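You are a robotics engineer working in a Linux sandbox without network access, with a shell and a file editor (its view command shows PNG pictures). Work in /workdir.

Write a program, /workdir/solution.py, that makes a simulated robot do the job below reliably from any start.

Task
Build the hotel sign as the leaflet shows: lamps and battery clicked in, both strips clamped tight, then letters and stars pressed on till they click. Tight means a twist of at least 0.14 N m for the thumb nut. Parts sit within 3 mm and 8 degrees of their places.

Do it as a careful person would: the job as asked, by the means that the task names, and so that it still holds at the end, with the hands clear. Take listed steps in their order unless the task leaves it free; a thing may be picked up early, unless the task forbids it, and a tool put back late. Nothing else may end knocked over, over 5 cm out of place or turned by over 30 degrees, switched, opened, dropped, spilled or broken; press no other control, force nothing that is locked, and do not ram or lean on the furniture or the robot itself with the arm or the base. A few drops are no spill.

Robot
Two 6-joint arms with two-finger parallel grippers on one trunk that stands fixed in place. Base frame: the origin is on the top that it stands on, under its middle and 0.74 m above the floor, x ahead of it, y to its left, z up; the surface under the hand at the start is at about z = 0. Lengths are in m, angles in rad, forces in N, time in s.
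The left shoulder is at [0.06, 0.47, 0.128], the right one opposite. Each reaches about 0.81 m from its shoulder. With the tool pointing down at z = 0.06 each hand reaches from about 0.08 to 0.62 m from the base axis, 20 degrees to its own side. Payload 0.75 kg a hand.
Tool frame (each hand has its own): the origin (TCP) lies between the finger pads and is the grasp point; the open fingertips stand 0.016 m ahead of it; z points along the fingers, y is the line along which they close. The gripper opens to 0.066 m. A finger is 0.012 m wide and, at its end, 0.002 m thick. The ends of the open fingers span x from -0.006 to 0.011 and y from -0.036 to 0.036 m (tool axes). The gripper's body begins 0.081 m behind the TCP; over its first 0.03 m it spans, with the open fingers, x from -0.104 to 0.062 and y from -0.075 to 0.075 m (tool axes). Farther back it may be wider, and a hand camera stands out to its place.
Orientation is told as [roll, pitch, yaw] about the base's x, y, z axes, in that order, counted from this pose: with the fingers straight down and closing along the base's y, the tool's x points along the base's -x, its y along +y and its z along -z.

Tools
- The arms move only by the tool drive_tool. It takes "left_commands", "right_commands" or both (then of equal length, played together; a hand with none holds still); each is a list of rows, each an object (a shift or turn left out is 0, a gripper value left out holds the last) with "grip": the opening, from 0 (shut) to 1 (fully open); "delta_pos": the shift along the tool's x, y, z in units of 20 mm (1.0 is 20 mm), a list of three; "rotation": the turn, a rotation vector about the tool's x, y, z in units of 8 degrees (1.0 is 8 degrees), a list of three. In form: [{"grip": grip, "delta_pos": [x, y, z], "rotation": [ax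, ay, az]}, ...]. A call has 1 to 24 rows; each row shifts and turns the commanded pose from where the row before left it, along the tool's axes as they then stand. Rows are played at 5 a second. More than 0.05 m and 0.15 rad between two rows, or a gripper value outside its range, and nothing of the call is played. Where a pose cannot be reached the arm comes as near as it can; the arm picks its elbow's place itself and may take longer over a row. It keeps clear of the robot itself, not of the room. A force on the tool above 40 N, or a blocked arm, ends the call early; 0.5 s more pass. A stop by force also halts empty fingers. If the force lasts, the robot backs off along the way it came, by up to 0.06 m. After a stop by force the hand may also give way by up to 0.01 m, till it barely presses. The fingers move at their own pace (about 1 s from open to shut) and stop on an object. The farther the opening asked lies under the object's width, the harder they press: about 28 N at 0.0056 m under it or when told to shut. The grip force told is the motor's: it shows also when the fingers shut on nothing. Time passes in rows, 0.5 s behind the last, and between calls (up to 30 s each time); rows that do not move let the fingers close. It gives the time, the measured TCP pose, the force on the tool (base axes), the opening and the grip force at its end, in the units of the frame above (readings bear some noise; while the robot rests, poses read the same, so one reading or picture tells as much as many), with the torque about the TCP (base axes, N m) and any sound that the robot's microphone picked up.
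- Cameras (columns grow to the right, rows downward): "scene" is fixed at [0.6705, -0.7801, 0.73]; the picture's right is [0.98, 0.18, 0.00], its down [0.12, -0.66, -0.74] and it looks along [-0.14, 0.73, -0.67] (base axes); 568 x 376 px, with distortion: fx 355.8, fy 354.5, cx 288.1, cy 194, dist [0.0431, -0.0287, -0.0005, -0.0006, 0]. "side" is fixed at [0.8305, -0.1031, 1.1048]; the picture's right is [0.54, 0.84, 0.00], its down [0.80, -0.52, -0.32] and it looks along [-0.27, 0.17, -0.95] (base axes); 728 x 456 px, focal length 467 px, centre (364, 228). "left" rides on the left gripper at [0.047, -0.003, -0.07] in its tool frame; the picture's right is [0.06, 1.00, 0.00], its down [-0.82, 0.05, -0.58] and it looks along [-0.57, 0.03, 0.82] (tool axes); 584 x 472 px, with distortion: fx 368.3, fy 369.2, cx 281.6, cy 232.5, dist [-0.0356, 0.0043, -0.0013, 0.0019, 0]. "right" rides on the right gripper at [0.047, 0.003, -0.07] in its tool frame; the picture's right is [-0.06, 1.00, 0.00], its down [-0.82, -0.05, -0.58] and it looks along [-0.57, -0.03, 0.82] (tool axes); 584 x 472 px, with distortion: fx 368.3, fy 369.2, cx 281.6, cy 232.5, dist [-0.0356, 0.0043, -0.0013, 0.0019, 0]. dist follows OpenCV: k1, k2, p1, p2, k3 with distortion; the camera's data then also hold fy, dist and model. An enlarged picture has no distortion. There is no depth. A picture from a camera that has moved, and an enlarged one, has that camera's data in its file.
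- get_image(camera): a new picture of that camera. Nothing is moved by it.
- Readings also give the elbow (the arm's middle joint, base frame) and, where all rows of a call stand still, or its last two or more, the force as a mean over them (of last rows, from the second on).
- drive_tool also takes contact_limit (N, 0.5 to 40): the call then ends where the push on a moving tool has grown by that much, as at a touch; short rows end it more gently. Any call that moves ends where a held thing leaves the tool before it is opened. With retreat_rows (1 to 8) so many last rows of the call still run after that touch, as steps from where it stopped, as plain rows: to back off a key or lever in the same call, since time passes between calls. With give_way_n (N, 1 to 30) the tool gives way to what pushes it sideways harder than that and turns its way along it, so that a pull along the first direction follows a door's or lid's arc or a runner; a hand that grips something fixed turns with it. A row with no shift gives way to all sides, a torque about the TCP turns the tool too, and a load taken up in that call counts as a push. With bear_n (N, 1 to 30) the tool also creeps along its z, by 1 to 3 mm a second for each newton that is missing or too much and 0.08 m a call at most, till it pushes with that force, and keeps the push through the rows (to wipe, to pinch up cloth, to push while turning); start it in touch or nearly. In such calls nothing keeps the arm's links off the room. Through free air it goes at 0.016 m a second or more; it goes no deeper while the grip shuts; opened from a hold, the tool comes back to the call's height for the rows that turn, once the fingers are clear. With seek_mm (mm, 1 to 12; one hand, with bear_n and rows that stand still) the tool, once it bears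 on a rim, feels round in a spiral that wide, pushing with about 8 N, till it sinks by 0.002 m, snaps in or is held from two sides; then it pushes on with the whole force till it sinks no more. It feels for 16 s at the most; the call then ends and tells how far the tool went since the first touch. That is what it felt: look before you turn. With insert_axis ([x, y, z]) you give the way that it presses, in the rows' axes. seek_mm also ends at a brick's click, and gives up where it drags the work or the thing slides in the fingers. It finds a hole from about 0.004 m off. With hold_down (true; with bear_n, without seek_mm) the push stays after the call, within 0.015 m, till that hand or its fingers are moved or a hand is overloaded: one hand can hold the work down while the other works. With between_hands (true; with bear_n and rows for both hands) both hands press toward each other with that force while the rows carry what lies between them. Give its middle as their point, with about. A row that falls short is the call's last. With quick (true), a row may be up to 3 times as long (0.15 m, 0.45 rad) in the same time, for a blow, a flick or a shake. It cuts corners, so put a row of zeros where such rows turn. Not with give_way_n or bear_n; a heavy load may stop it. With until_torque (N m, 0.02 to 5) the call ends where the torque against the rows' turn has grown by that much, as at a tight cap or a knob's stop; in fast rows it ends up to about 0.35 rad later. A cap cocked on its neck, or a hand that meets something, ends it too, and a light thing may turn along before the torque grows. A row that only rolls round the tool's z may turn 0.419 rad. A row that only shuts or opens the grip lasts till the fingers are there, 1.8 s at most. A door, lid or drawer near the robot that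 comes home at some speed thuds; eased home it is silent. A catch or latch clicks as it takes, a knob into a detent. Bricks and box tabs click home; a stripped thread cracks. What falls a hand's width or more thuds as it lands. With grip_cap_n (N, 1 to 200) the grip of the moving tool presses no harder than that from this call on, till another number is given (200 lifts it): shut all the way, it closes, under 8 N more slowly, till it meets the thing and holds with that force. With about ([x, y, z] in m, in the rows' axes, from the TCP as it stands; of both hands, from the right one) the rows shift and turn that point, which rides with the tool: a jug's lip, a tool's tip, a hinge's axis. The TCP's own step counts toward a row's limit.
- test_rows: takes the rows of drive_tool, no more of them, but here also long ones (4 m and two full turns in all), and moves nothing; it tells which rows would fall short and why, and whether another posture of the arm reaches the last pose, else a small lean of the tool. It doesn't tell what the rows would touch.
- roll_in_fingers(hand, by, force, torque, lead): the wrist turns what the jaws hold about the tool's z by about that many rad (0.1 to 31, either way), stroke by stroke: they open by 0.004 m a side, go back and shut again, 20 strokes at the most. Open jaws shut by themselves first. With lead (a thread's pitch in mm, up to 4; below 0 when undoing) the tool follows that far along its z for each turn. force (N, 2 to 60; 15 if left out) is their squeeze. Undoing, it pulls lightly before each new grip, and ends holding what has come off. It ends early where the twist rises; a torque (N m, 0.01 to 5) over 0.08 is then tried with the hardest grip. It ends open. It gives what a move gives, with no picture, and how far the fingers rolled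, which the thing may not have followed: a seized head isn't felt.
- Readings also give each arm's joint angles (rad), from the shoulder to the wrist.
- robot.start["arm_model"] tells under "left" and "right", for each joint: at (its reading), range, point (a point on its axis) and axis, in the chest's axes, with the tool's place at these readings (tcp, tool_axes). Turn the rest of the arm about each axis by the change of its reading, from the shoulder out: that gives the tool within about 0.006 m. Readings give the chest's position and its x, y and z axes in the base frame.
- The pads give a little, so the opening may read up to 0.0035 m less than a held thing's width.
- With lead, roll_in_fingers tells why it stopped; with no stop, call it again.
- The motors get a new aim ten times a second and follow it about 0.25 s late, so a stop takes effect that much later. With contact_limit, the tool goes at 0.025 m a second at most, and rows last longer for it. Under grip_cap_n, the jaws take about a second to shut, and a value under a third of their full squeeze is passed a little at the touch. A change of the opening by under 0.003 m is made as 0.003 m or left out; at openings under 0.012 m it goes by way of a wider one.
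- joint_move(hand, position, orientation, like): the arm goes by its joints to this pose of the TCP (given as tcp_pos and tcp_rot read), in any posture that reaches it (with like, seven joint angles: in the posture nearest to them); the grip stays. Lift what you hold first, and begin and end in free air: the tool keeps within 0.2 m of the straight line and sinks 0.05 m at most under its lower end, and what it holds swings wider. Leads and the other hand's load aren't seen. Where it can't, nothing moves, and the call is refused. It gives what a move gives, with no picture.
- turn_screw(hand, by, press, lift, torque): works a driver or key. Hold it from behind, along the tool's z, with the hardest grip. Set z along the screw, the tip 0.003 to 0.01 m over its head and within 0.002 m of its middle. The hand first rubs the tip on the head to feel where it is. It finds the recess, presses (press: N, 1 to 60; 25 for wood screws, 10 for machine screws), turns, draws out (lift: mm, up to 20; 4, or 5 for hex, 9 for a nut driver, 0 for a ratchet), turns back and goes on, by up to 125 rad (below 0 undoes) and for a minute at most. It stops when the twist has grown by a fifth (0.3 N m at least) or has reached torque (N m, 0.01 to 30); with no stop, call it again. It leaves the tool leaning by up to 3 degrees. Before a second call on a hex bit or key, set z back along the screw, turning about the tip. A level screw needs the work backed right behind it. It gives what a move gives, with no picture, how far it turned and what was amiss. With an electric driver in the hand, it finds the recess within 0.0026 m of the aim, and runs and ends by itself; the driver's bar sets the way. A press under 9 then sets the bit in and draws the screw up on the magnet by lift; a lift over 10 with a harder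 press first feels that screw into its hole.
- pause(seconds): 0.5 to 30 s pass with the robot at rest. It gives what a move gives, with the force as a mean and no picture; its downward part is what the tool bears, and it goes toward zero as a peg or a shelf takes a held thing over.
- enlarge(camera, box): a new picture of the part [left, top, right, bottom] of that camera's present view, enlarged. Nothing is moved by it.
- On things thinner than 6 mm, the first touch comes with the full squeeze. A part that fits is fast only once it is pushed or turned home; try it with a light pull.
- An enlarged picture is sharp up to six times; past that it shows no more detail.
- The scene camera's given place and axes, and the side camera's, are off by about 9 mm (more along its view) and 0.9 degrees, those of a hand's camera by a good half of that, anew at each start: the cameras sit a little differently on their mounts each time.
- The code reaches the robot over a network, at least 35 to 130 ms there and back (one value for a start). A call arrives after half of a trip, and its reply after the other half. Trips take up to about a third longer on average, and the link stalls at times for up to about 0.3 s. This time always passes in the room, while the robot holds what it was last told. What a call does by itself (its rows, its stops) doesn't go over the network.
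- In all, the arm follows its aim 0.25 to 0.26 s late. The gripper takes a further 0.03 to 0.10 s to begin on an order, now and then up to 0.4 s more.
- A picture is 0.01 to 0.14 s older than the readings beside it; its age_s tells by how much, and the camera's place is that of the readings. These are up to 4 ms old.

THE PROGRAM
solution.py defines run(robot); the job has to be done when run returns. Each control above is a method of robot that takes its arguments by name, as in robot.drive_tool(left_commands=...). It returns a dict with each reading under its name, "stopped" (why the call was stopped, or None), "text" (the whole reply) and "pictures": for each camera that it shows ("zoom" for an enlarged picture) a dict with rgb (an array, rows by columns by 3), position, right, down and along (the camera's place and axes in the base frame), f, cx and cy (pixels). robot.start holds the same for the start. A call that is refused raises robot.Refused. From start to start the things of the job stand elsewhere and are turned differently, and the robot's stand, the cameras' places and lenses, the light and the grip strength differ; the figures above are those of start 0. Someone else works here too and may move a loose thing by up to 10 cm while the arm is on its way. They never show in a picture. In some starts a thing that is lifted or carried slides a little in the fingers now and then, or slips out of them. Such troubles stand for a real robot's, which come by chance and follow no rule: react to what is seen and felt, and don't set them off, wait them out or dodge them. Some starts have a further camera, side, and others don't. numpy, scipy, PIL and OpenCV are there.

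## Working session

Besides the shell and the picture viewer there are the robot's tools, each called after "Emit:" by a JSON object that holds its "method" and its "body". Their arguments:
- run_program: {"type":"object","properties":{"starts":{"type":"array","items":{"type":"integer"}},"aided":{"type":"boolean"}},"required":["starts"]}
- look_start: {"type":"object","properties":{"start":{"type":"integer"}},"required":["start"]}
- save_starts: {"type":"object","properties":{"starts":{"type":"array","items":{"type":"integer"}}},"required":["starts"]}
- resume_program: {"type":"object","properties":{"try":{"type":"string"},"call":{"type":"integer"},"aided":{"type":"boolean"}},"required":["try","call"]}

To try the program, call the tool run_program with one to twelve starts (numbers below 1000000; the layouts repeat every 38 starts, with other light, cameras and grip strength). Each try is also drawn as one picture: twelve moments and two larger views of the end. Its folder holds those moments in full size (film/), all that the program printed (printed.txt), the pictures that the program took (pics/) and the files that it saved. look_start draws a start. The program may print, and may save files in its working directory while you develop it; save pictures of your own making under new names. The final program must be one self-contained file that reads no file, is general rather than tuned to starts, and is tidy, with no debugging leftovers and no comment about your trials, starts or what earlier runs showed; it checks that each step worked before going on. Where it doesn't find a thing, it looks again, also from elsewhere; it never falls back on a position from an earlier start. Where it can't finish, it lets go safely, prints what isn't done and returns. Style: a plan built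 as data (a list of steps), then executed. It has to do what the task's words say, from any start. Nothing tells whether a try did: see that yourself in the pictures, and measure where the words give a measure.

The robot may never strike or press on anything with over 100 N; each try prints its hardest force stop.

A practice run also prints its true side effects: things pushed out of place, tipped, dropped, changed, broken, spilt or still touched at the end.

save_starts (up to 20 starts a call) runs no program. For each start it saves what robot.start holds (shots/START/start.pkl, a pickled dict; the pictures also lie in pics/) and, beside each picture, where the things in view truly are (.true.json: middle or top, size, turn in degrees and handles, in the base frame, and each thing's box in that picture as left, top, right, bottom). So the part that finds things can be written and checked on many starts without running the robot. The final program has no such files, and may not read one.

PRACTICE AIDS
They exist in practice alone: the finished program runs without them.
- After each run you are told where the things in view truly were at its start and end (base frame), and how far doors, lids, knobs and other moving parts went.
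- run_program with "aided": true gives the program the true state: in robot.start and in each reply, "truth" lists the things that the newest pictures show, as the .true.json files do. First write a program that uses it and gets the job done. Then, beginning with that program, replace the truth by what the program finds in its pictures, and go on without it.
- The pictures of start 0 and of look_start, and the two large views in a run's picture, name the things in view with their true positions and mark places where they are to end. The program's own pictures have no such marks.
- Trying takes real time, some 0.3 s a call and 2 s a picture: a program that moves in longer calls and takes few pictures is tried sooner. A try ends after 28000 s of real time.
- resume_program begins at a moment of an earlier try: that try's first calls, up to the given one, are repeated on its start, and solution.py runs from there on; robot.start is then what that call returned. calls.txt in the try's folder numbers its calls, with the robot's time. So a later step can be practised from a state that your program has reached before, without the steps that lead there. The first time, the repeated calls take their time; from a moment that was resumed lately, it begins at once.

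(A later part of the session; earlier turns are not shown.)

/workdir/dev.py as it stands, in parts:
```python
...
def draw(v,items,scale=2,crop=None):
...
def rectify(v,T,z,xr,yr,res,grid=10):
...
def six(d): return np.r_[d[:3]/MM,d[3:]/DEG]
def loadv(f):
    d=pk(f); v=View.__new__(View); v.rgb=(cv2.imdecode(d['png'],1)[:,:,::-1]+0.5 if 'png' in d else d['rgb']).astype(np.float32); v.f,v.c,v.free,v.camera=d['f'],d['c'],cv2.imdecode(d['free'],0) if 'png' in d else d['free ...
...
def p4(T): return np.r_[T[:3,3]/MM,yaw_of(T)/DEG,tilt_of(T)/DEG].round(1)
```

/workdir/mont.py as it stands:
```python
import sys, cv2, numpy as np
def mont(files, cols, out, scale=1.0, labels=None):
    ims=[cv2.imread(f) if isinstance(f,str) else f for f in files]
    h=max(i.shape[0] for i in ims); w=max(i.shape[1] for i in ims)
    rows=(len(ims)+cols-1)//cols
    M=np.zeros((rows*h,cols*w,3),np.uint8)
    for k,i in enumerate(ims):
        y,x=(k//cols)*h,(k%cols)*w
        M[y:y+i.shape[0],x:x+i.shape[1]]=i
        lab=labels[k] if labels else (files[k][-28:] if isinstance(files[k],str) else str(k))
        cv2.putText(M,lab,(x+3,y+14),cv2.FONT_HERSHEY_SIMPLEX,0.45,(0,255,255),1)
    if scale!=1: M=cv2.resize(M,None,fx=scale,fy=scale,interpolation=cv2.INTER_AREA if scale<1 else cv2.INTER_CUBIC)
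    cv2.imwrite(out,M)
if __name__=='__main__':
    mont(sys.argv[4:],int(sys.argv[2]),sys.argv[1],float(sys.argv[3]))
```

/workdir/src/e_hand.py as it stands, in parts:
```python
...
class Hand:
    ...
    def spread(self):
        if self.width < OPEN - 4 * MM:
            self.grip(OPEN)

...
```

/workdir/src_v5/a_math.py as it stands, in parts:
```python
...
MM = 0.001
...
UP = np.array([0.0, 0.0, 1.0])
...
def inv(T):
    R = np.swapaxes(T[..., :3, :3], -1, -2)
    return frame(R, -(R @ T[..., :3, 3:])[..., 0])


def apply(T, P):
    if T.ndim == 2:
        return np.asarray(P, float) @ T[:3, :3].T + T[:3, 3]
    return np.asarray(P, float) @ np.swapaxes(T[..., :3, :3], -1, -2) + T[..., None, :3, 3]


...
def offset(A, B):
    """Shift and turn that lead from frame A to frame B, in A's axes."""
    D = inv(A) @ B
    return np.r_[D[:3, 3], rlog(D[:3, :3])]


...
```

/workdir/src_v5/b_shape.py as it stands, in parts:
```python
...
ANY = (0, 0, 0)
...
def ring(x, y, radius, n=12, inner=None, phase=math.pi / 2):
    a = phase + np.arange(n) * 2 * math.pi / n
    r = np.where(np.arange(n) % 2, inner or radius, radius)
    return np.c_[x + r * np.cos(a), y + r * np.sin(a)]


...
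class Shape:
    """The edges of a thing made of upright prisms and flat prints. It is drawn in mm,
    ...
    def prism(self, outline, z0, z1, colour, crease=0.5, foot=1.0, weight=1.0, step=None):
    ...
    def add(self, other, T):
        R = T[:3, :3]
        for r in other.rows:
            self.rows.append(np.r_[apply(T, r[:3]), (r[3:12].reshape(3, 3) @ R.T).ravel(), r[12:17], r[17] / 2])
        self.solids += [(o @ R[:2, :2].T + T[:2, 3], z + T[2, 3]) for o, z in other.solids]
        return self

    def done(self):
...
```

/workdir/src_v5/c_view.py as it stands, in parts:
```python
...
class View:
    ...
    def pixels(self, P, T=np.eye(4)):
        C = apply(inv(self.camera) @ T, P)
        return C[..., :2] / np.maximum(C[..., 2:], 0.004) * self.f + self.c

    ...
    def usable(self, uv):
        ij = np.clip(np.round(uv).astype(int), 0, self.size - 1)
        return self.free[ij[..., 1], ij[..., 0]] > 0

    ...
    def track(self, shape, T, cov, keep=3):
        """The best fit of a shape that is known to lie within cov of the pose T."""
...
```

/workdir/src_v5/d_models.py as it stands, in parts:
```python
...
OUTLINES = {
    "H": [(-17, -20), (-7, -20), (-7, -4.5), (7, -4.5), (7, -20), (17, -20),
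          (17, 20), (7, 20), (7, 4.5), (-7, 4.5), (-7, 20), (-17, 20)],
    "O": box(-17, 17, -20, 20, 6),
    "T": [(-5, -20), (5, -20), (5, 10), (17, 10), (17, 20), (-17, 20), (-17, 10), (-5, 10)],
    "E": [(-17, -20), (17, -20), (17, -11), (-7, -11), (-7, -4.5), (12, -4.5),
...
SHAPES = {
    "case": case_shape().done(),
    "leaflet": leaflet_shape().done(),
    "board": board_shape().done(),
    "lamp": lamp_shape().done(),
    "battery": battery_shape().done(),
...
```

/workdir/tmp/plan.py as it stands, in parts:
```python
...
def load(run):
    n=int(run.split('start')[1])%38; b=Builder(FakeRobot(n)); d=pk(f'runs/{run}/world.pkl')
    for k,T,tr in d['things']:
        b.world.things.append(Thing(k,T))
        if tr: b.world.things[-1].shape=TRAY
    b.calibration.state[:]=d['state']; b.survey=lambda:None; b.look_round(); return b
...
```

```bash
cd /workdir; cat src/j_run.py exp/dbg.py; cat dev.py; cat mk.sh; ls exp tmp runs
```

```text
# ---------------------------------------------------------------- the plan

Step = namedtuple("Step", "title skill arguments")


def make_plan():
    def places(kind, z, *xys):
        return [(kind, flat(x * MM, y * MM, z * MM)) for x, y in xys]

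    lamps, battery = places("lamp", BED, *LAMP_PLACES), places("battery", BED, BATTERY_PLACE)
    strips = places("letter strip", RIM, (0, -ROW)) + places("star strip", RIM, (0, ROW))
    bars = places("bar", RIM + STRIP, (-END, 0), (END, 0))
    nuts = places("nut", RIM + STRIP + BAR, (-END, 0), (END, 0))
    letters = [job for letter, x in LETTER_X.items() for job in places(letter, RIM + STRIP, (x, -ROW))]
    stars = places("star", RIM + STRIP, *((x, ROW) for x in STAR_X))
    return [
        Step("look round", Builder.look_round, ()),
        Step("set the case within reach", Builder.bring, (lamps, battery + strips + bars + nuts, letters + stars)),
        *(Step("click in a lamp", Builder.click, job) for job in lamps),
        Step("set the case within reach", Builder.bring, (battery + strips + bars + nuts, letters + stars)),
        *(Step("click in the battery", Builder.click, job) for job in battery),
        *(Step(f"lay on the {job[0]}", Builder.lay, job) for job in strips),
        *(Step("lay on a clamp bar", Builder.lay, job) for job in bars),
        *(step for job in nuts for step in (Step("put on a thumb nut", Builder.lay, job),
                                            Step("tighten that nut", Builder.tighten, job))),
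        Step("set the case within reach", Builder.bring, (letters + stars,)),
        *(Step(f"press on the {job[0]}", Builder.click, job) for job in letters + stars),
        Step("take the hands away", Builder.clear, ()),
    ]


def perform(builder, step, tries=8):
    """Do a step, with a fresh look and a new try after each trouble; tells whether it got done."""
    trouble = None
    for _ in range(tries):
        try:
            if trouble:
                builder.recover()
            if isinstance(trouble, OutOfReach):
                builder.bring([step.arguments] * 3, urgency=5.0)
            step.skill(builder, *step.arguments)
            return True
        except (Trouble, builder.robot.Refused) as error:
            trouble = error
            print(f"{step.title}: {error}")
    return False


def run(robot):
    builder, plan = Builder(robot), make_plan()
    for k, step in enumerate(plan):
        if not perform(builder, step):
            print("Not done:", "; ".join(s.title for s in plan[k:-1]))
            perform(builder, Step("let go", Builder.recover, ()), 2)
            perform(builder, plan[-1], 2)
            return
    print("The sign is built.")


import time, pickle, resource
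_LOG=open('log.txt','w',buffering=1)
np.set_printoptions(precision=1,suppress=True,linewidth=220)
def log(*a): print(*a,file=_LOG)
def six(d): return np.r_[d[:3]/MM,d[3:]/DEG]
def p4(T): return np.r_[T[:3,3]/MM,yaw_of(T)/DEG,tilt_of(T)/DEG]
def ints(a): return np.round(a).astype(int)
def lean_of(T): return round(math.acos(np.clip(-T[2,2],-1,1))/DEG*(1 if T[2,0]>=0 else -1))
_CALLS=[0]; _DEPTH=[0]
def _note(s,tag,r,q0):
    n=s.name
    extra=[(k,v) for k,v in r.items() if not k.startswith(('left','right','chest','time','text','stopped','pictures','truth','stops so'))]
    log('    ',n[0],tag,'#%d'%_CALLS[0],'t',r['time'],'tip',s.tip*1000,'dq',ints((s.q-q0)*1000),'lag',ints((s.aim-s.q)*1000),'F',s.force,'Mz',r[n+'_moment'][2],'w %.1f'%(s.width*1000),r[n+'_gripper_force'],r['stopped'] or '',extra or '')
def _wrap(name):
    f=getattr(Hand,name)
    def g(s,*a,**k):
        q0=s.q; _DEPTH[0]+=1
        try: r=f(s,*a,**k)
        finally: _DEPTH[0]-=1
        if not _DEPTH[0]: _note(s,name,s.reply,q0)
        return r
    setattr(Hand,name,g)
for _n in ('jump','play','glide','inch','bear','roll','grip'): _wrap(_n)
_N=[0]; _LAST=[]
def shot(v,items,tag,keep=False):
    im=np.clip(v.rgb,0,255).astype(np.uint8)[:,:,::-1].copy()
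    free=v.free; v.free=getattr(v,'free0',free)
    _N[0]+=1
    pickle.dump(dict(png=cv2.imencode('.png',im)[1],f=v.f,c=v.c,free=cv2.imencode('.png',v.free)[1],camera=v.camera,poses=[T for _,T in items],built=_B[0].world.built if _B else []),open(f'v{_N[0]:03d}_{tag}.pkl','wb'))
    for shape,T in items:
        _,uv,n,col,w,J=v.edges(shape,T)
        if not len(uv): continue
        gap,clear=v.match(uv,n,col,2)
        for p,g,c in zip(uv,gap,clear):
            x,y=p.round().astype(int)
            cv2.rectangle(im,(x,y),(x,y),(0,255,0) if abs(g)<1 and c>0.4 else (255,0,255),-1)
    v.free=free
    cv2.imwrite(f'v{_N[0]:03d}_{tag}.jpg',im,[1,90]); return 'v%03d'%_N[0]
def dump(sc,name='world.pkl'):
    pickle.dump(dict(things=[(t.kind,t.pose,t.shape is TRAY) for t in sc.world.things],state=sc.calibration.state),open(name,'wb'))
def after(cls,name):
    def deco(h):
        f=getattr(cls,name)
        def g(s,*a,**k):
            try: r=f(s,*a,**k)
            except Trouble as e:
                if not hasattr(e,'seen'):
                    e.seen=1; log('!!! TROUBLE in',name,e,shot(_LAST[0],[(t.shape,t.pose) for t in _B[0].world.things],'trouble') if _LAST else '')
                raise
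            h(s,r,*a,**k); return r
        setattr(cls,name,g)
    return deco
_B=[]; _FIT=[]
@after(Hand,'look')
def _(s,v): _LAST[:]=[v]; v.free0=v.free.copy()
@after(View,'track')
def _(s,f,*a,**k): _FIT[:]=[f]
@after(World,'settle')
def _(s,f,*a,**k): _FIT[:]=[f]
@after(World,'find')
def _(s,out,views,wanted,*a,**k):
    if any(n>0 for n in wanted.values()): log('  find',{k:n for k,n in wanted.items() if n>0},' | '.join('%s %.2f/%.2f %s'%(o.kind,o.fit.support,o.fit.share,ints(p4(o.pose))) for o in out))
@after(Scout,'find_all')
def _(s,r,views,**k): log('  shots',*[shot(v,[(t.shape,t.pose) for t in s.world.things],'survey') for v in views])
_CS=['']
@after(Scout,'see_case')
def _(s,T,h,v,*a,**k):
    _CS[0]='case %.2f %s'%(_FIT[0].support,None if T is None else p4(T))
    if T is None or not h.load and k.get('anew',True): log('  ',_CS[0],'err',h.error/DEG,shot(v,[(s.case.shape,s.case.pose if T is None else T)],'case'))
@after(Scout,'survey')
def _(s,r): dump(s)
@after(Planner,'route')
def _(s,r,thing,seat): log('  route',thing.kind,ints(p4(thing.pose)),r[0] and (r[0].name,'lean',lean_of(r[1]),'open',round(r[2]*1000),'tip',ints(apply(inv(thing.pose)@r[1],TIP)*1000).tolist(),'elbow %.2f'%r[0].ik(r[1])[2]))
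@after(Planner,'onward')
def _(s,r,hand,thing,holds,*a):
    if len(holds)==1: log('  onward %.1f'%r[0],r[2] is not None and (ints(p4(r[2])).tolist(),'SEAT' if r[3] is not None else 'REST','lean',lean_of(r[2]@holds[0]),'elbow %.2f'%hand.ik(r[2]@holds[0])[2]),'tip',apply(holds[0],TIP)*1000,'firm',firmness(thing.kind,holds))
@after(Planner,'case_drag')
def _(s,r,*a): log('  DRAG',ints(p4(s.case.pose)),r and ('->',ints(p4(r[3][-1])).tolist(),r[0].name,ints(apply(r[1],TIP)*1000).tolist(),'lean',lean_of(r[1]),len(r[3])))
@after(Builder,'see_thing')
def _(s,r,hand,thing): log('  thing %.2f'%_FIT[0].support,p4(thing.pose),'change',six(r),shot(_LAST[0],[(thing.shape,thing.pose)],'thing'))
@after(Builder,'see_load')
def _(s,v,hand,doubt=None):
    if doubt is not None: log('  load %.2f'%hand.support,'K',hand.hold[:3,3]*1000,shot(v,[(hand.load.shape,hand.load.pose)],'load'))
@after(Builder,'sight')
def _(s,T,hand,seat,anew=False):
    P=hand.pose@hand.hold
    log('  sight %.2f rel'%hand.support,six(offset(T,P)),'K',hand.hold[:3,3]*1000,_CS[0],shot(_LAST[0],[(hand.load.shape,P),(s.case.shape,T@inv(seat))],'sight'))
@after(Builder,'see_nut')
def _(s,r,hand,*a): log('  nut height %.1f'%(r[1]*1000),'miss',(r[0]-apply(hand.pose,UP*TIP[2]))*1000,_CS[0],shot(_LAST[0],[(s.case.shape,s.case.pose)],'nut'))
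@after(Builder,'keep')
def _(s,r,thing,seat): log('  KEPT',thing.kind,p4(seat),shot(_LAST[0],[(s.case.shape,s.case.pose)],'kept'))
@after(Builder,'see_laid')
def _(s,T,hand,thing,*a): log('  laid rel',six(offset(T,thing.pose)),_CS[0],shot(_LAST[0],[(thing.shape,thing.pose)],'laid'))
for _n in ('thumb','pick','put','fetch','enter','click','lay','tighten','bring','drag','recover'): after(Builder,_n)(lambda *a,**k:None)
class _Counted:
    def __init__(s,r): s.r=r; s.start=r.start; s.Refused=r.Refused
    def __getattr__(s,n):
        f=getattr(s.r,n)
        def g(*a,**k):
            try: out=f(*a,**k)
            except s.Refused as e: log('!!! REFUSED',n,e); raise
            _CALLS[0]+=1; return out
        return g
def _save(b,k):
    r=b.robot; rel=b.world.reliefs; b.world.reliefs={}; b.robot=None
    for h in b.hands: h.robot=None
    st=dict(things=[(t.kind,t.pose,t.shape is TRAY,t.misses) for t in b.world.things],built=b.world.built,expected=b.expected,cal=(b.calibration.state,b.calibration.doubt,[b.calibration.last[h] for h in b.hands]),
        hands=[{k:v for k,v in h.__dict__.items() if k not in('reply','error')} for h in b.hands],step=k,calls=_CALLS[0])
    pickle.dump(st,open(f'step{k:02d}.pkl','wb')); b.robot=r; b.world.reliefs=rel
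    for h in b.hands: h.robot=r
def _restore(robot,f):
    st=pickle.load(open(f,'rb')); b=Builder.__new__(Builder); b.robot=robot; b.world=World(); b.scene=np.zeros(3); b.expected=st['expected']
    for k,T,tr,m in st['things']:
        t=Thing(k,T); t.misses=m; b.world.things.append(t)
        if tr: t.shape=TRAY
    b.world.build(st['built']); hs=[]
    for d in st['hands']:
        h=Hand.__new__(Hand); h.__dict__.update(d); h.robot=robot; h.reply=dict(stopped=None); hs.append(h)
    b.hands=b.left,b.right=tuple(hs); c=b.calibration=Calibration(b.hands); c.state[:]=st['cal'][0]; c.doubt=st['cal'][1]; c.known=True; c.last=dict(zip(hs,st['cal'][2]))
    b.ease={h:Ease(h,b.world.of('leaflet')) for h in b.hands}
    _CALLS[0]=st['calls']; return b,st['step']
RESUME=None; STOP=99; TRIES=5
def run(robot):
    robot=_Counted(robot); plan=make_plan()
    b,k0=_restore(robot,RESUME) if RESUME else (Builder(robot),0)
    _B[:]=[b]
    for k,step in list(enumerate(plan))[k0:STOP]:
        if k: _save(b,k)
        log('STEP',k,step.title,'call',_CALLS[0],'t',max(h.reply.get('time',0) for h in b.hands),'cpu %.0f MB %.0f'%(time.process_time(),resource.getrusage(resource.RUSAGE_SELF).ru_maxrss/1024))
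        if not perform(b,step,TRIES): print('FAILED at',k,step.title); log('FAILED'); return
    log('DONE'); print('DONE')
import pickle, glob, sys, time, json
_ns=globals()
for _f in sorted(glob.glob('/workdir/src/[a-m]_*.py')): exec(compile(open(_f).read(),_f,'exec'),_ns)
from mont import mont
def draw(v,items,scale=2,crop=None):
    im=cv2.resize(np.clip(v.rgb,0,255).astype(np.uint8)[:,:,::-1],None,fx=scale,fy=scale,interpolation=cv2.INTER_CUBIC)
    m=cv2.resize(v.free,None,fx=scale,fy=scale,interpolation=cv2.INTER_NEAREST)
    cs,_=cv2.findContours(m,cv2.RETR_LIST,cv2.CHAIN_APPROX_SIMPLE); cv2.drawContours(im,cs,-1,(255,120,0),1)
    for shape,T in items:
        _,uv,n,col,w,J=v.edges(shape,T)
        if not len(uv): continue
        gap,clear=v.match(uv,n,col,2)
        for p,g,c in zip(uv,gap,clear):
            x,y=((p+0.5)*scale-0.5).round().astype(int)
            cv2.rectangle(im,(x,y),(x+(scale>1),y+(scale>1)),(0,255,0) if abs(g)<1 and c>0.4 else (255,0,255),-1)
    if crop is not None:
        x,y,r=[int(k*scale) for k in crop]; im=cv2.copyMakeBorder(im,r,r,r,r,0); x=np.clip(x,0,im.shape[1]-2*r); y=np.clip(y,0,im.shape[0]-2*r); im=im[y:y+2*r,x:x+2*r].copy()
    return im
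def rectify(v,T,z,xr,yr,res,grid=10):
    xs=np.arange(xr[0],xr[1],res); ys=np.arange(yr[1],yr[0],-res); X,Y=np.meshgrid(xs,ys)
    uv=v.pixels(np.stack([X,Y,0*X+z],-1)*MM,T).astype(np.float32)
    im=np.clip(cv2.remap(v.rgb,uv,None,cv2.INTER_CUBIC),0,255).astype(np.uint8)[:,:,::-1].copy()
    if grid:
      for x in np.arange(np.ceil(xr[0]/grid)*grid,xr[1],grid):
        for y in np.arange(np.ceil(yr[0]/grid)*grid,yr[1],grid):
            cv2.drawMarker(im,(int(round((x-xr[0])/res)),int(round((yr[1]-y)/res))),(0,200,0) if abs(x)>1e-6 and abs(y)>1e-6 else (255,0,255),cv2.MARKER_CROSS,5,1)
    return im
def pk(f): return pickle.load(open(f,'rb'))
np.set_printoptions(precision=2,suppress=True,linewidth=160)
def six(d): return np.r_[d[:3]/MM,d[3:]/DEG]
def loadv(f):
    d=pk(f); v=View.__new__(View); v.rgb=(cv2.imdecode(d['png'],1)[:,:,::-1]+0.5 if 'png' in d else d['rgb']).astype(np.float32); v.f,v.c,v.free,v.camera=d['f'],d['c'],cv2.imdecode(d['free'],0) if 'png' in d else d['free'],d['camera']; v.built=d.get('built'); v.size=np.array(v.rgb.shape[1::-1]); v.plans={}; return v,d['poses']
class FakeRobot:
    def __init__(s,n): s.start=pk(f'/workdir/shots/{n}/start.pkl')
def restore(run,k):
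    import __main__
    for n in ('Thing','Shape','Hand'): setattr(__main__,n,globals()[n])
    class U(pickle.Unpickler):
        def find_class(s,m,n): return globals()[n] if n in('Thing','Shape','Hand') else super().find_class(m,n)
    st=U(open(f'/workdir/runs/{run}/step{k:02d}.pkl','rb')).load(); b=Builder.__new__(Builder); b.robot=None; b.world=World(); b.scene=np.zeros(3); b.expected=st['expected']
    for k,T,tr,m in st['things']:
        t=Thing(k,T); t.misses=m; b.world.things.append(t)
        if tr: t.shape=TRAY
    b.world.build(st['built']); hs=[]
    for d in st['hands']:
        h=Hand.__new__(Hand); h.__dict__.update(d); h.reply=dict(stopped=None); hs.append(h)
    b.hands=b.left,b.right=tuple(hs); c=b.calibration=Calibration(b.hands); c.state[:]=st['cal'][0]; c.doubt=st['cal'][1]; c.known=True
    b.ease={h:Ease(h,b.world.of('leaflet')) for h in b.hands}; return b
def p4(T): return np.r_[T[:3,3]/MM,yaw_of(T)/DEG,tilt_of(T)/DEG].round(1)
#!/bin/bash
cd /workdir; cat src/[a-m]_*.py exp/dbg.py "$@" > solution.py; python3 -m py_compile solution.py
exp:
base.py
dbg.py
e1.py
e10.py
e11.py
e2.py
e3.py
e4.py
e5.py
e6.py
e7.py
e8.py
e9.py
hand.py
lift.py
none.py
r.py
th.py

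runs:
003_start1
004_start1
005_start3
006_start25
006_start3
006_start32
007_start3
008_start12
008_start20
008_start3
008_start7
009_start3
010_start37
011_start37
012_start37
013_start11
013_start37
014_start37
015_start3
016_start0
016_start13
016_start14
016_start19
016_start21
016_start24
016_start25
016_start27
016_start31
016_start35
016_start36
016_start8
017_start30
017_start8
018_start0
018_start1
018_start12
018_start15
018_start19
018_start2
018_start22
018_start24
018_start27
018_start3
018_start31
018_start9
019_start27
019_start3
019_start37
020_start37
021_start1
021_start27
021_start3
021_start5
022_start5
023_start27
023_start5
024_start27
024_start5

tmp:
a.txt
arm.py
arm2.py
b.txt
b1.py
b2.py
bar.py
bar2.py
bias.pkl
bias.py
case_poses.pkl
det1.py
det2.py
det3.py
e.py
e1.py
e2.py
ed.py
ent.py
f.py
k.py
lags.pkl
lags.py
lags2.py
lags3.py
lay2.py
leaf.py
leaf2.py
leaf3.py
leaflets.pkl
m.jpg
m.png
m2.png
mkworld.py
mos.py
o.png
pegs.py
plan.py
plan_017_start30.png
plan_017_start8.png
plan_019_start3.png
plan_019_start37.png
r.py
rep.py
rep2.py
rep3.py
show.py
slid.py
strip_poses.pkl
t.py
t1.py
t2.py
t3.py
t4.py
txt.py
txt_avg.png
```

```bash
cd /workdir; ls shots/0 shots/0/pics; python3 - <<'E'
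import json,glob
f=glob.glob('shots/0/pics/*scene.true.json')[0]
d=json.load(open(f))
print(type(d))
for t in (d if isinstance(d,list) else d.get('things',d)): print(t)
E
cat tmp/bias.py tmp/show.py tmp/ent.py
```

```text
shots/0:
pics
start.pkl

shots/0/pics:
000_left.json
000_left.png
000_left.true.json
000_right.json
000_right.png
000_right.true.json
000_scene.json
000_scene.png
000_scene.true.json
000_side.json
000_side.png
000_side.true.json
<class 'dict'>
{'name': 'light box case', 'centre': [0.547, 0.026, 0.024], 'size': [0.284, 0.122, 0.047], 'yaw': 162.0, 'tilt': 0, 'foot_top_z': [0.0, 0.047], 'box': [246, 154, 348, 214]}
{'name': 'letter strip', 'centre': [0.53, -0.343, 0.022], 'size': [0.282, 0.05, 0.012], 'yaw': 180.0, 'tilt': 0, 'foot_top_z': [0.016, 0.028], 'box': [197, 262, 323, 303]}
{'name': 'star strip', 'centre': [0.53, -0.425, 0.022], 'size': [0.282, 0.05, 0.012], 'yaw': 180.0, 'tilt': 0, 'foot_top_z': [0.016, 0.028], 'box': [182, 292, 318, 340]}
{'name': 'clamp bar', 'centre': [0.46, -0.279, 0.02], 'size': [0.02, 0.116, 0.008], 'yaw': 90.0, 'tilt': 0, 'foot_top_z': [0.016, 0.024], 'box': [214, 246, 263, 262]}
{'name': 'clamp bar', 'centre': [0.46, -0.227, 0.02], 'size': [0.02, 0.116, 0.008], 'yaw': 90.0, 'tilt': 0, 'foot_top_z': [0.016, 0.024], 'box': [222, 231, 268, 245]}
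{'name': 'lamp module', 'centre': [0.469, 0.162, 0.01], 'size': [0.042, 0.018, 0.013], 'yaw': -167.0, 'tilt': 18, 'foot_top_z': [0.0, 0.021], 'box': [274, 148, 287, 156]}
{'name': 'lamp module', 'centre': [0.35, 0.291, 0.007], 'size': [0.042, 0.018, 0.013], 'yaw': -51.0, 'tilt': 0, 'foot_top_z': [0.0, 0.013], 'box': [251, 124, 260, 133]}
{'name': 'lamp module', 'centre': [0.504, 0.389, 0.013], 'size': [0.042, 0.018, 0.013], 'yaw': -68.0, 'tilt': 0, 'foot_top_z': [0.006, 0.019], 'box': [299, 113, 305, 122]}
{'name': 'lamp module', 'centre': [0.343, 0.384, 0.007], 'size': [0.042, 0.018, 0.013], 'yaw': 113.0, 'tilt': 0, 'foot_top_z': [0.0, 0.013], 'box': [257, 111, 264, 119]}
{'name': 'battery pack', 'centre': [0.585, -0.255, 0.014], 'size': [0.056, 0.028, 0.015], 'yaw': 90.0, 'tilt': 0, 'foot_top_z': [0.006, 0.021], 'box': [283, 245, 299, 268]}
{'name': 'thumb nut', 'centre': [0.65, -0.28, 0.013], 'size': [0.022, 0.021, 0.014], 'yaw': 90.0, 'tilt': 0, 'foot_top_z': [0.006, 0.02], 'box': [311, 264, 321, 275]}
{'name': 'thumb nut', 'centre': [0.65, -0.228, 0.013], 'size': [0.022, 0.021, 0.014], 'yaw': 90.0, 'tilt': 0, 'foot_top_z': [0.006, 0.02], 'box': [314, 248, 323, 257]}
{'name': 'h-shaped letter', 'centre': [0.628, 0.43, 0.011], 'size': [0.034, 0.04, 0.014], 'yaw': -15.0, 'tilt': 10, 'foot_top_z': [0.0, 0.022], 'box': [330, 113, 342, 121]}
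{'name': 'o-shaped letter', 'centre': [0.683, 0.166, 0.011], 'size': [0.034, 0.04, 0.014], 'yaw': 69.0, 'tilt': 11, 'foot_top_z': [0.0, 0.023], 'box': [337, 153, 353, 166]}
{'name': 't-shaped letter', 'centre': [0.588, 0.37, 0.013], 'size': [0.034, 0.04, 0.014], 'yaw': 90.0, 'tilt': 0, 'foot_top_z': [0.006, 0.02], 'box': [317, 119, 329, 126]}
{'name': 'e-shaped letter', 'centre': [0.57, 0.177, 0.013], 'size': [0.034, 0.04, 0.014], 'yaw': -61.0, 'tilt': 0, 'foot_top_z': [0.006, 0.02], 'box': [304, 148, 318, 159]}
from dev import *
import glob
rows=[]
for run in sys.argv[1:]:
    fs=sorted(glob.glob(f'runs/{run}/v*_sight.pkl')+glob.glob(f'runs/{run}/v*_case.pkl'))
    last=None
    for f in fs:
        v,P=loadv(f); case=P[-1]
        if last is not None and norm(offset(last,v.camera)[:3])<0.01: continue
        last=v.camera
        if not v.built: continue
        covered=[s[1,3] for k,s in v.built if 'strip' in k]
        for k,seat in v.built:
            if 'strip' in k: continue
            if k in('lamp','battery') and covered: continue
            T=case@seat; ray=T[:3,3]-v.camera[:3,3]; d=norm(ray); ray=ray/d
            if d>0.17: continue
            fit=v.track(HANDLED[k],T,spread(3,2),2)
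            if fit.share<0.7 or fit.support<0.55: continue
            e=fit.pose[:3,3]-T[:3,3]; al=e@ray; loc=T[:3,:3].T@(e-al*ray); r=T[:3,:3].T@ray
            rows.append((k,math.acos(-ray[2])/DEG,abs(r[0])>abs(r[1]),d*1000,al*1000,al/d*100,*(loc*1000),fit.support))
pickle.dump(rows,open('tmp/bias.pkl','wb'))
for k in sorted(set(r[0] for r in rows)):
    for lo,hi in ((0,20),(20,35),(35,45),(45,70)):
      for end in (0,1):
        A=np.array([r[1:] for r in rows if r[0]==k and lo<=r[1]<hi and r[2]==end],float)
        if len(A)>1: print(k,lo,hi,'end' if end else 'side',len(A),'dist %.0f'%A[:,2].mean(),'along %.1f +-%.1f'%(np.median(A[:,3]),A[:,3].std()),'across',np.median(A[:,5:8],0).round(1),'sup %.2f'%A[:,-1].mean())
from dev import *
import glob
def show(run,specs,out='tmp/o.png',cols=3,r=110,scale=2):
    ims=[]
    for n,kinds in specs:
        f=glob.glob(f'runs/{run}/v{n:03d}_*.pkl')[0]; v,P=loadv(f)
        def shp(k):
            if k!='case': return HANDLED[k]
            s=case_shape()
            for kk,seat in v.built: s.add(SHAPES[kk],seat)
            return s.done()
        c=v.pixels(np.zeros(3),P[0]) if kinds[0]!='case' else v.size/2
        im=draw(v,[(shp(k),T) for k,T in zip(kinds,P)],scale,(c[0],c[1],r)); cv2.putText(im,str(n),(5,20),0,0.7,(0,255,255),2); ims.append(im)
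    while len(ims)%cols: ims.append(0*ims[0])
    cv2.imwrite(out,np.vstack([np.hstack(ims[i:i+cols]) for i in range(0,len(ims),cols)]))
if __name__=='__main__':
    run,kinds=sys.argv[1],sys.argv[2].split(','); r=int(sys.argv[3])
    show(run,[(int(n),kinds) for n in sys.argv[4:]],r=r,scale=2 if r<130 else 1,cols=3)
import re,glob,sys
for run in sys.argv[1:]:
    L=open(run+'/log.txt').read().split('\n'); kind=''
    for i,l in enumerate(L):
        if l.startswith('STEP'): kind=l.split(' call')[0].split()[-1]
        if ' bear ' in l and 'sight' in L[i-1]:
            j=i; F=[];z=[]; snap=False
            while ' bear ' in L[j]:
                F.append(re.search(r'F \[(.*?)\]',L[j])[1].split()[2]); z.append(re.search(r'tip \[(.*?)\]',L[j])[1].split()[2]); snap|='snap' in L[j]; j+=1
            z0=re.search(r'tip \[(.*?)\]',L[i-2])
            print(run[5:],kind,'SNAP' if snap else 'fail',re.search(r'rel (\[.*?\])',L[i-1])[1],'F',','.join(F),'dz',[round(float(a)-float(z0[1].split()[2]),1) for a in z] if z0 else '',(re.search(r'rel (\[.*?\])',L[j]) or [0,''])[1])
```

```bash
cd /workdir; ls runs/024_start27 | head -30; ls runs/024_start27/* | wc -l; grep -n "STEP\|TROUBLE\|KEPT\|DRAG" runs/024_start27/log.txt | cut -c1-200
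```

```text
calls.txt
film
film.png
log.txt
pics
printed.txt
solution.py
step01.pkl
step02.pkl
step03.pkl
step04.pkl
step05.pkl
step06.pkl
step07.pkl
step08.pkl
step09.pkl
step10.pkl
step11.pkl
step12.pkl
step13.pkl
step14.pkl
step15.pkl
step16.pkl
step17.pkl
step18.pkl
step19.pkl
step20.pkl
step21.pkl
step22.pkl
step23.pkl
1691
1:STEP 0 look round call 0 t 0.0 cpu 1 MB 114
39:STEP 1 set the case within reach call 38 t 47.3 cpu 23 MB 205
40:  DRAG [546  84   0 175   0] ('->', [530, 59, 0, -172, 0], 'left', [132, -35, 13], 'lean', 0, 4)
56:  DRAG [ 530   61    0 -171    0] ('->', [533, 68, 0, -174, 0], 'left', [132, -35, 13], 'lean', 0, 1)
68:  DRAG [ 530   67    0 -174    0] ('->', [522, 90, 0, 177, 0], 'left', [132, -35, 13], 'lean', 0, 3)
82:  DRAG [524  90   0 177   0] ('->', [509, 117, 0, 168, 0], 'left', [105, 0, 13], 'lean', -8, 3)
94:  DRAG [510 118   0 168   0] None
95:STEP 2 click in a lamp call 97 t 116.7 cpu 31 MB 239
122:  KEPT lamp [-76.  -35.    6.9 180.    0. ] v034
123:STEP 3 click in a lamp call 121 t 141.7 cpu 33 MB 239
155:  KEPT lamp [  0.  -35.    6.9   0.    0. ] v044
156:STEP 4 click in a lamp call 148 t 169.8 cpu 35 MB 239
185:  KEPT lamp [ 76.  -35.    6.9   0.    0. ] v053
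186:STEP 5 click in a lamp call 174 t 196.1 cpu 36 MB 239
238:  KEPT lamp [-30.   35.    6.9   0.    0. ] v066
239:STEP 6 set the case within reach call 219 t 245.3 cpu 39 MB 239
240:  DRAG [509 119   0 168   0] ('->', [583, 102, 0, 180, 0], 'left', [132, 36, 14], 'lean', 15, 6)
256:  DRAG [588 107   0 178   0] ('->', [525, 8, 0, -153, 0], 'right', [132, 33, 15], 'lean', 33, 11)
272:  DRAG [ 523   10    0 -153    0] ('->', [572, 9, 0, -144, 0], 'right', [104, 0, 13], 'lean', -15, 4)
285:  DRAG [ 569   10    0 -143    0] ('->', [483, 19, 0, -103, 0], 'left', [-132, -33, 15], 'lean', -33, 12)
304:  DRAG [ 491   15    0 -103    0] ('->', [457, 1, 0, -87, 0], 'left', [-132, -35, 14], 'lean', -8, 5)
318:  DRAG [462   1   0 -86   0] None
319:STEP 7 click in the battery call 308 t 343.3 cpu 51 MB 239
361:  KEPT battery [ 62.   35.    6.9 180.    0. ] v090
362:STEP 8 lay on the letter strip call 346 t 394.6 cpu 54 MB 239
391:  KEPT letter strip [  0.3 -35.5  22.   -0.    0. ] v100
392:STEP 9 lay on the star strip call 372 t 424.7 cpu 56 MB 239
426:  KEPT star strip [-0.1 35.  22.   0.   0. ] v113
427:STEP 10 lay on a clamp bar call 403 t 461.2 cpu 59 MB 239
429:!!! TROUBLE in pick no way is seen to bring the bar to its place v114
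437:  DRAG [464   1   0 -85   0] ('->', [500, 35, 0, -76, 0], 'right', [94, -36, 24], 'lean', 15, 4)
450:  DRAG [500  34   0 -76   0] None
463:!!! TROUBLE in fetch the bar lies badly in the fingers v122
478:!!! TROUBLE in pick no way is seen to bring the bar to its place v125
485:  DRAG [502  31   0 -76   0] ('->', [603, 57, 0, -76, 0], 'left', [2, -36, 25], 'lean', 33, 7)
500:  DRAG [605  55   0 -77   0] ('->', [550, -8, 0, -48, 0], 'left', [-94, -36, 24], 'lean', -22, 9)
514:  DRAG [552  -1   0 -46   0] None
546:  KEPT bar [-130.6   -0.5   27.    -0.2    0. ] v143
547:STEP 11 lay on a clamp bar call 517 t 599.4 cpu 80 MB 251
580:  KEPT bar [ 130.9    0.5   27.  -179.9    0. ] v154
581:STEP 12 put on a thumb nut call 547 t 635.9 cpu 83 MB 251
609:  KEPT nut [-131.     0.    39.6  120.     0. ] v165
610:STEP 13 tighten that nut call 572 t 659.0 cpu 87 MB 251
611:!!! TROUBLE in tighten no hand can turn the nut where it is v166
617:  DRAG [552  -3   0 -47   0] ('->', [547, 54, 0, -52, 0], 'left', [-94, 35, 24], 'lean', -22, 4)
631:  DRAG [542  50   0 -53   0] None
682:STEP 14 put on a thumb nut call 643 t 772.9 cpu 98 MB 256
716:  KEPT nut [131.    0.   38.4 120.    0. ] v196
717:STEP 15 tighten that nut call 674 t 810.4 cpu 103 MB 256
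718:!!! TROUBLE in tighten no hand can turn the nut where it is v197
726:  DRAG [541  50   0 -54   0] ('->', [596, 55, 0, -73, 0], 'left', [-94, 35, 24], 'lean', 22, 6)
742:  DRAG [596  53   0 -73   0] ('->', [481, 19, 0, -73, 0], 'left', [2, -36, 25], 'lean', -37, 8)
756:  DRAG [481  19   0 -72   0] ('->', [444, 2, 0, -84, 0], 'right', [95, -36, 23], 'lean', 8, 4)
770:  DRAG [449  -1   0 -87   0] None
818:STEP 16 set the case within reach call 778 t 977.0 cpu 123 MB 272
819:  DRAG [448  -1   0 -87   0] ('->', [454, 56, 0, -91, 0], 'right', [95, -36, 23], 'lean', 8, 4)
833:  DRAG [455  54   0 -92   0] ('->', [445, 57, 0, -89, 0], 'left', [-95, -36, 22], 'lean', 0, 1)
846:  DRAG [447  57   0 -88   0] ('->', [438, 60, 0, -85, 0], 'left', [-95, 35, 22], 'lean', 0, 1)
860:  DRAG [440  59   0 -85   0] ('->', [451, 53, 0, -87, 0], 'left', [-95, -36, 22], 'lean', 0, 1)
873:  DRAG [450  53   0 -87   0] ('->', [437, 59, 0, -86, 0], 'left', [-45, -36, 22], 'lean', 0, 1)
886:  DRAG [438  59   0 -85   0] ('->', [447, 49, 0, -86, 0], 'left', [-95, -36, 22], 'lean', 0, 1)
899:  DRAG [448  50   0 -86   0] ('->', [465, 58, 0, -92, 0], 'left', [-95, -36, 22], 'lean', 0, 2)
914:  DRAG [461  56   0 -92   0] ('->', [441, 60, 0, -86, 0], 'left', [-95, -36, 22], 'lean', 0, 2)
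927:STEP 17 press on the H call 900 t 1127.2 cpu 147 MB 286
968:  KEPT H [-92. -35.  27.   0.   0.] v244
969:STEP 18 press on the O call 938 t 1168.2 cpu 151 MB 286
1003:  KEPT O [-46. -35.  27.   0.   0.] v254
1004:STEP 19 press on the T call 969 t 1208.7 cpu 154 MB 286
1060:  KEPT T [  0. -35.  27.   0.   0.] v270
1061:STEP 20 press on the E call 1019 t 1263.8 cpu 159 MB 286
1097:  KEPT E [ 46. -35.  27.   0.   0.] v281
1098:STEP 21 press on the L call 1051 t 1307.5 cpu 163 MB 286
1148:  KEPT L [ 92. -35.  27.   0.   0.] v295
1149:STEP 22 press on the star call 1095 t 1362.8 cpu 167 MB 286
1188:!!! TROUBLE in sight the case can't be made out v306
1210:!!! TROUBLE in see_load the star has slipped out of the fingers v311
1255:  KEPT star [-60.  35.  27. -72.   0.] v325
1256:STEP 23 press on the star call 1187 t 1459.6 cpu 180 MB 286
1262:!!! TROUBLE in pick no way is seen to bring the star to its place v327
1267:  DRAG [445  62   0 -84   0] ('->', [436, 65, 0, -81, 0], 'left', [-95, 35, 22], 'lean', 0, 1)
1279:  DRAG [436  64   0 -81   0] None
1313:  KEPT star [   0.   35.   27. -144.    0.] v343
1314:STEP 24 press on the star call 1238 t 1528.8 cpu 196 MB 286
1383:!!! TROUBLE in fetch the star doesn't get into a hand that reaches its place v356
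1389:  DRAG [435  64   0 -81   0] ('->', [453, 59, 0, -88, 0], 'left', [-95, 35, 22], 'lean', 0, 2)
1401:  DRAG [452  60   0 -87   0] None
1430:!!! TROUBLE in sight the case can't be made out v370
1485:  KEPT star [ 60.  35.  27. 144.   0.] v386
1486:STEP 25 take the hands away call 1390 t 1704.6 cpu 217 MB 286
```

```bash
cd /workdir; python3 - <<'E'
import json,glob
seen={}
for f in glob.glob('shots/*/pics/*.true.json'):
    d=json.load(open(f))
    for k,v in d.items():
        if isinstance(v,list):
            for t in v:
                if isinstance(t,dict) and 'name' in t: seen.setdefault(t['name'],set()).add((tuple(t.get('size',())),tuple(t.get('foot_top_z',())) if t.get('tilt')==0 else None))
for k,v in seen.items(): print(k,sorted(v,key=str)[:8])
E
ls runs/024_start27/ | grep -c pkl; ls runs/024_start27/v3[0-9][0-9]*pkl | tr '\n' ' ' | sed 's/runs\/024_start27\///g'; tail -30 runs/024_start27/printed.txt
```

```text
light box case [((0.284, 0.122, 0.047), (0.0, 0.047))]
letter strip [((0.282, 0.05, 0.012), (0.016, 0.028))]
star strip [((0.282, 0.05, 0.012), (0.016, 0.028))]
clamp bar [((0.02, 0.116, 0.008), (0.016, 0.024)), ((0.02, 0.116, 0.008), None)]
lamp module [((0.042, 0.018, 0.013), (0.0, 0.013)), ((0.042, 0.018, 0.013), (0.006, 0.019)), ((0.042, 0.018, 0.013), None)]
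battery pack [((0.056, 0.028, 0.015), (0.006, 0.021))]
thumb nut [((0.022, 0.021, 0.014), (0.006, 0.02))]
h-shaped letter [((0.034, 0.04, 0.014), (0.006, 0.02)), ((0.034, 0.04, 0.014), None)]
o-shaped letter [((0.034, 0.04, 0.014), (0.006, 0.02)), ((0.034, 0.04, 0.014), None)]
t-shaped letter [((0.034, 0.04, 0.014), (0.006, 0.02)), ((0.034, 0.04, 0.014), None)]
e-shaped letter [((0.034, 0.04, 0.014), (0.006, 0.02)), ((0.034, 0.04, 0.014), None)]
412
v300_thing.pkl v301_thing.pkl v302_load.pkl v303_sight.pkl v304_sight.pkl v305_case.pkl v306_trouble.pkl v307_case.pkl v308_survey.pkl v309_thing.pkl v310_thing.pkl v311_trouble.pkl v312_case.pkl v313_survey.pkl v314_thing.pkl v315_thing.pkl v316_load.pkl v317_sight.pkl v318_sight.pkl v319_sight.pkl v320_sight.pkl v321_sight.pkl v322_sight.pkl v323_laid.pkl v324_laid.pkl v325_kept.pkl v326_thing.pkl v327_trouble.pkl v328_case.pkl v329_survey.pkl v330_case.pkl v331_case.pkl v332_thing.pkl v333_thing.pkl v334_load.pkl v335_sight.pkl v336_sight.pkl v337_sight.pkl v338_sight.pkl v339_sight.pkl v340_sight.pkl v341_sight.pkl v342_sight.pkl v343_kept.pkl v344_thing.pkl v345_thing.pkl v346_load.pkl v347_thing.pkl v348_thing.pkl v349_load.pkl v350_thing.pkl v351_thing.pkl v352_load.pkl v353_thing.pkl v354_thing.pkl v355_load.pkl v356_trouble.pkl v357_case.pkl v358_survey.pkl v359_case.pkl v360_case.pkl v361_thing.pkl v362_thing.pkl v363_load.pkl v364_sight.pkl v365_sight.pkl v366_sight.pkl v367_sight.pkl v368_sight.pkl v369_case.pkl v370_trouble.pkl v371_case.pkl v372_survey.pkl v373_thing.pkl v374_thing.pkl v375_thing.pkl v376_load.pkl v377_sight.pkl v378_sight.pkl v379_sight.pkl v380_sight.pkl v381_sight.pkl v382_sight.pkl v383_sight.pkl v384_laid.pkl v385_laid.pkl v386_kept.pkl lay on a clamp bar: no way is seen to bring the bar to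 its place
lay on a clamp bar: the bar lies badly in the fingers
lay on a clamp bar: no way is seen to bring the bar to its place
tighten that nut: no hand can turn the nut where it is
tighten that nut: no hand can turn the nut where it is
press on the star: the case can't be made out
press on the star: the star has slipped out of the fingers
press on the star: no way is seen to bring the star to its place
press on the star: the star doesn't get into a hand that reaches its place
press on the star: the case can't be made out
DONE
```

```bash
cd /workdir; cat > tmp/c1.py <<'E'
from dev import *
ims=[]
for n in (305,357,359,371):
    f=glob.glob(f'runs/024_start27/v{n:03d}_*.pkl')[0]; v,P=loadv(f)
    print(n,p4(P[-1]),apply(inv(P[-1]),v.camera[:3,3])*1000)
    im=rectify(v,P[-1],41,(-150,150),(-70,70),0.25,0)
    def poly(o,T):
        Q=apply(T,np.c_[np.array(o)*MM,np.zeros(len(o))])/MM
        cv2.polylines(im,[np.round(np.c_[(Q[:,0]+150)/0.25,(70-Q[:,1])/0.25]).astype(np.int32)],True,(0,255,0),1)
    for k,s in v.built:
        if k in OUTLINES: poly(OUTLINES[k],s)
        if k=='star': poly(ring(0,0,19,10,9.5),s)
    ims.append(im)
cv2.imwrite('tmp/o.png',np.vstack(ims[1:3]))
E
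PYTHONPATH=$PYTHONPATH:. python3 tmp/c1.py
```

```text
305 [441.4  64.5   0.  -83.7   0. ] [-33.26  52.56 130.86]
357 [435.4  64.1   0.  -81.4   0.3] [-62.09 -84.3  219.36]
359 [435.5  63.9   1.  -81.4   0.6] [-53.33  41.62 191.37]
371 [452.2  59.   -0.  -87.6   0.2] [-77.96 -78.17 232.36]
```

View /workdir/tmp/o.png

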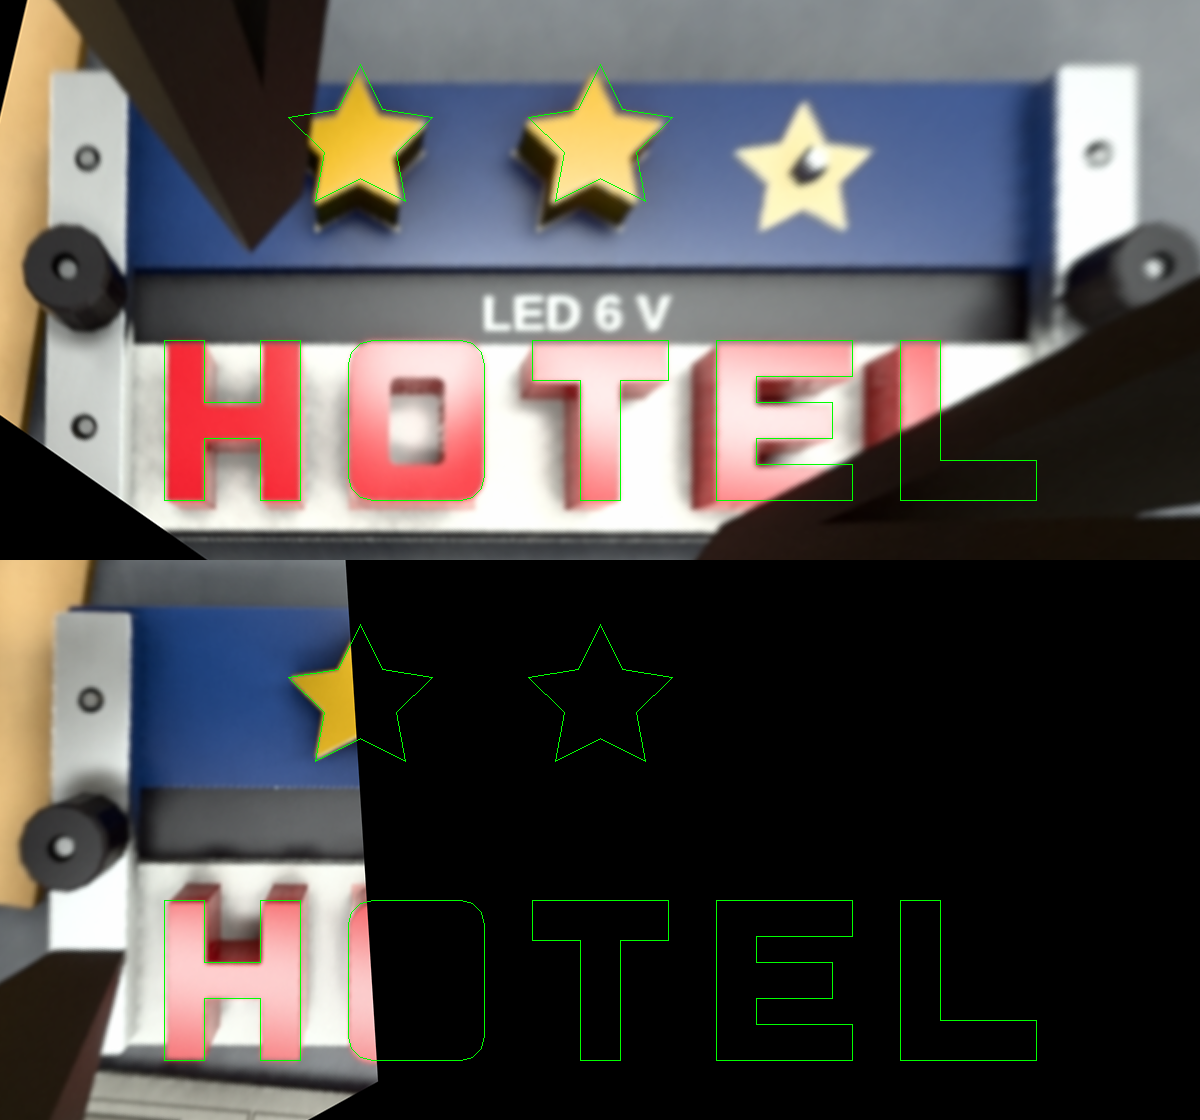

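```bash
cd /workdir; grep -l seek_mm exp/*.py src_v*/*.py runs/*/solution.py 2>/dev/null; grep -h seek_mm runs/*/calls.txt | head -5 | cut -c1-300; for r in runs/00[3-9]* runs/01[0-5]*; do grep -il "seek\|felt" $r/printed.txt $r/log.txt 2>/dev/null; done
```

```text
exp/e5.py
runs/011_start37/solution.py
runs/011_start37/log.txt
```

```bash
cd /workdir; cat > tmp/c2.py <<'E'
from dev import *
# calibrate star: seated stars against the case pose
data=[]
for f in sorted(glob.glob('runs/024_start27/v3*.pkl')):
    tag=f.split('_')[-1][:-4]
    if tag not in('case','sight','kept'): continue
    v,P=loadv(f)
    for k,s in v.built:
        if k=='star':
            T=P[-1]@s; uv=v.pixels(SHAPES['star'].point,T)
            if v.usable(uv).mean()>0.8: data.append((f,v,T))
print(len(data))
for R,r,h in [(19,9.5,12),(18,9,12),(18.5,9.25,12),(19,9.5,14),(19,9.5,10),(18,9.5,12),(19,8.5,12),(18,9,10),(18,9,11),(18,9,13),(18,9,14),(20,10,12)]:
    s=Shape(1.2).prism(ring(0,0,R,10,r),0,h,ANY,crease=1).done(); out=[]
    for f,v,T in data:
        fit=v.track(s,T,spread((1,1,0.3),(0.2,0.2,2)),2); out.append((fit.support,*six(offset(T,fit.pose))))
    print(R,r,h,np.mean(out,0).round(2))
ims=[]
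for f,v,T in data[::max(1,len(data)//8)][:8]:
    c=v.pixels(UP*0.006,T); ims.append(draw(v,[(SHAPES['star'],T)],3,(c[0],c[1],60)))
while len(ims)%4: ims.append(0*ims[0])
cv2.imwrite('tmp/o.png',np.vstack([np.hstack(ims[i:i+4]) for i in range(0,len(ims),4)]))
E
PYTHONPATH=$PYTHONPATH:. python3 tmp/c2.py
```

```text
20
19 9.5 12 [ 0.7   0.05 -0.29  0.14 -0.03  0.03  0.06]
18 9 12 [ 0.64 -0.23 -0.5   0.28 -0.    0.01  0.13]
18.5 9.25 12 [ 0.69 -0.27 -0.61  0.04  0.02  0.    0.12]
19 9.5 14 [ 0.62  0.58  0.12 -0.15 -0.01  0.04  0.12]
19 9.5 10 [ 0.67 -0.4  -0.88  0.21 -0.01  0.02  0.15]
18 9.5 12 [ 0.71 -0.12 -0.49  0.14  0.    0.01  0.26]
19 8.5 12 [ 0.52 -0.36 -0.47  0.05  0.01  0.   -0.08]
18 9 10 [ 0.55 -0.27 -0.48  0.1  -0.    0.   -0.05]
18 9 11 [ 0.59 -0.19 -0.54  0.09  0.   -0.    0.12]
18 9 13 [ 0.65 -0.07 -0.27  0.1  -0.01  0.01  0.25]
18 9 14 [ 0.63  0.27 -0.13 -0.05  0.01 -0.    0.1 ]
20 10 12 [ 0.57  0.01 -0.57 -0.15  0.05 -0.02  0.24]
```

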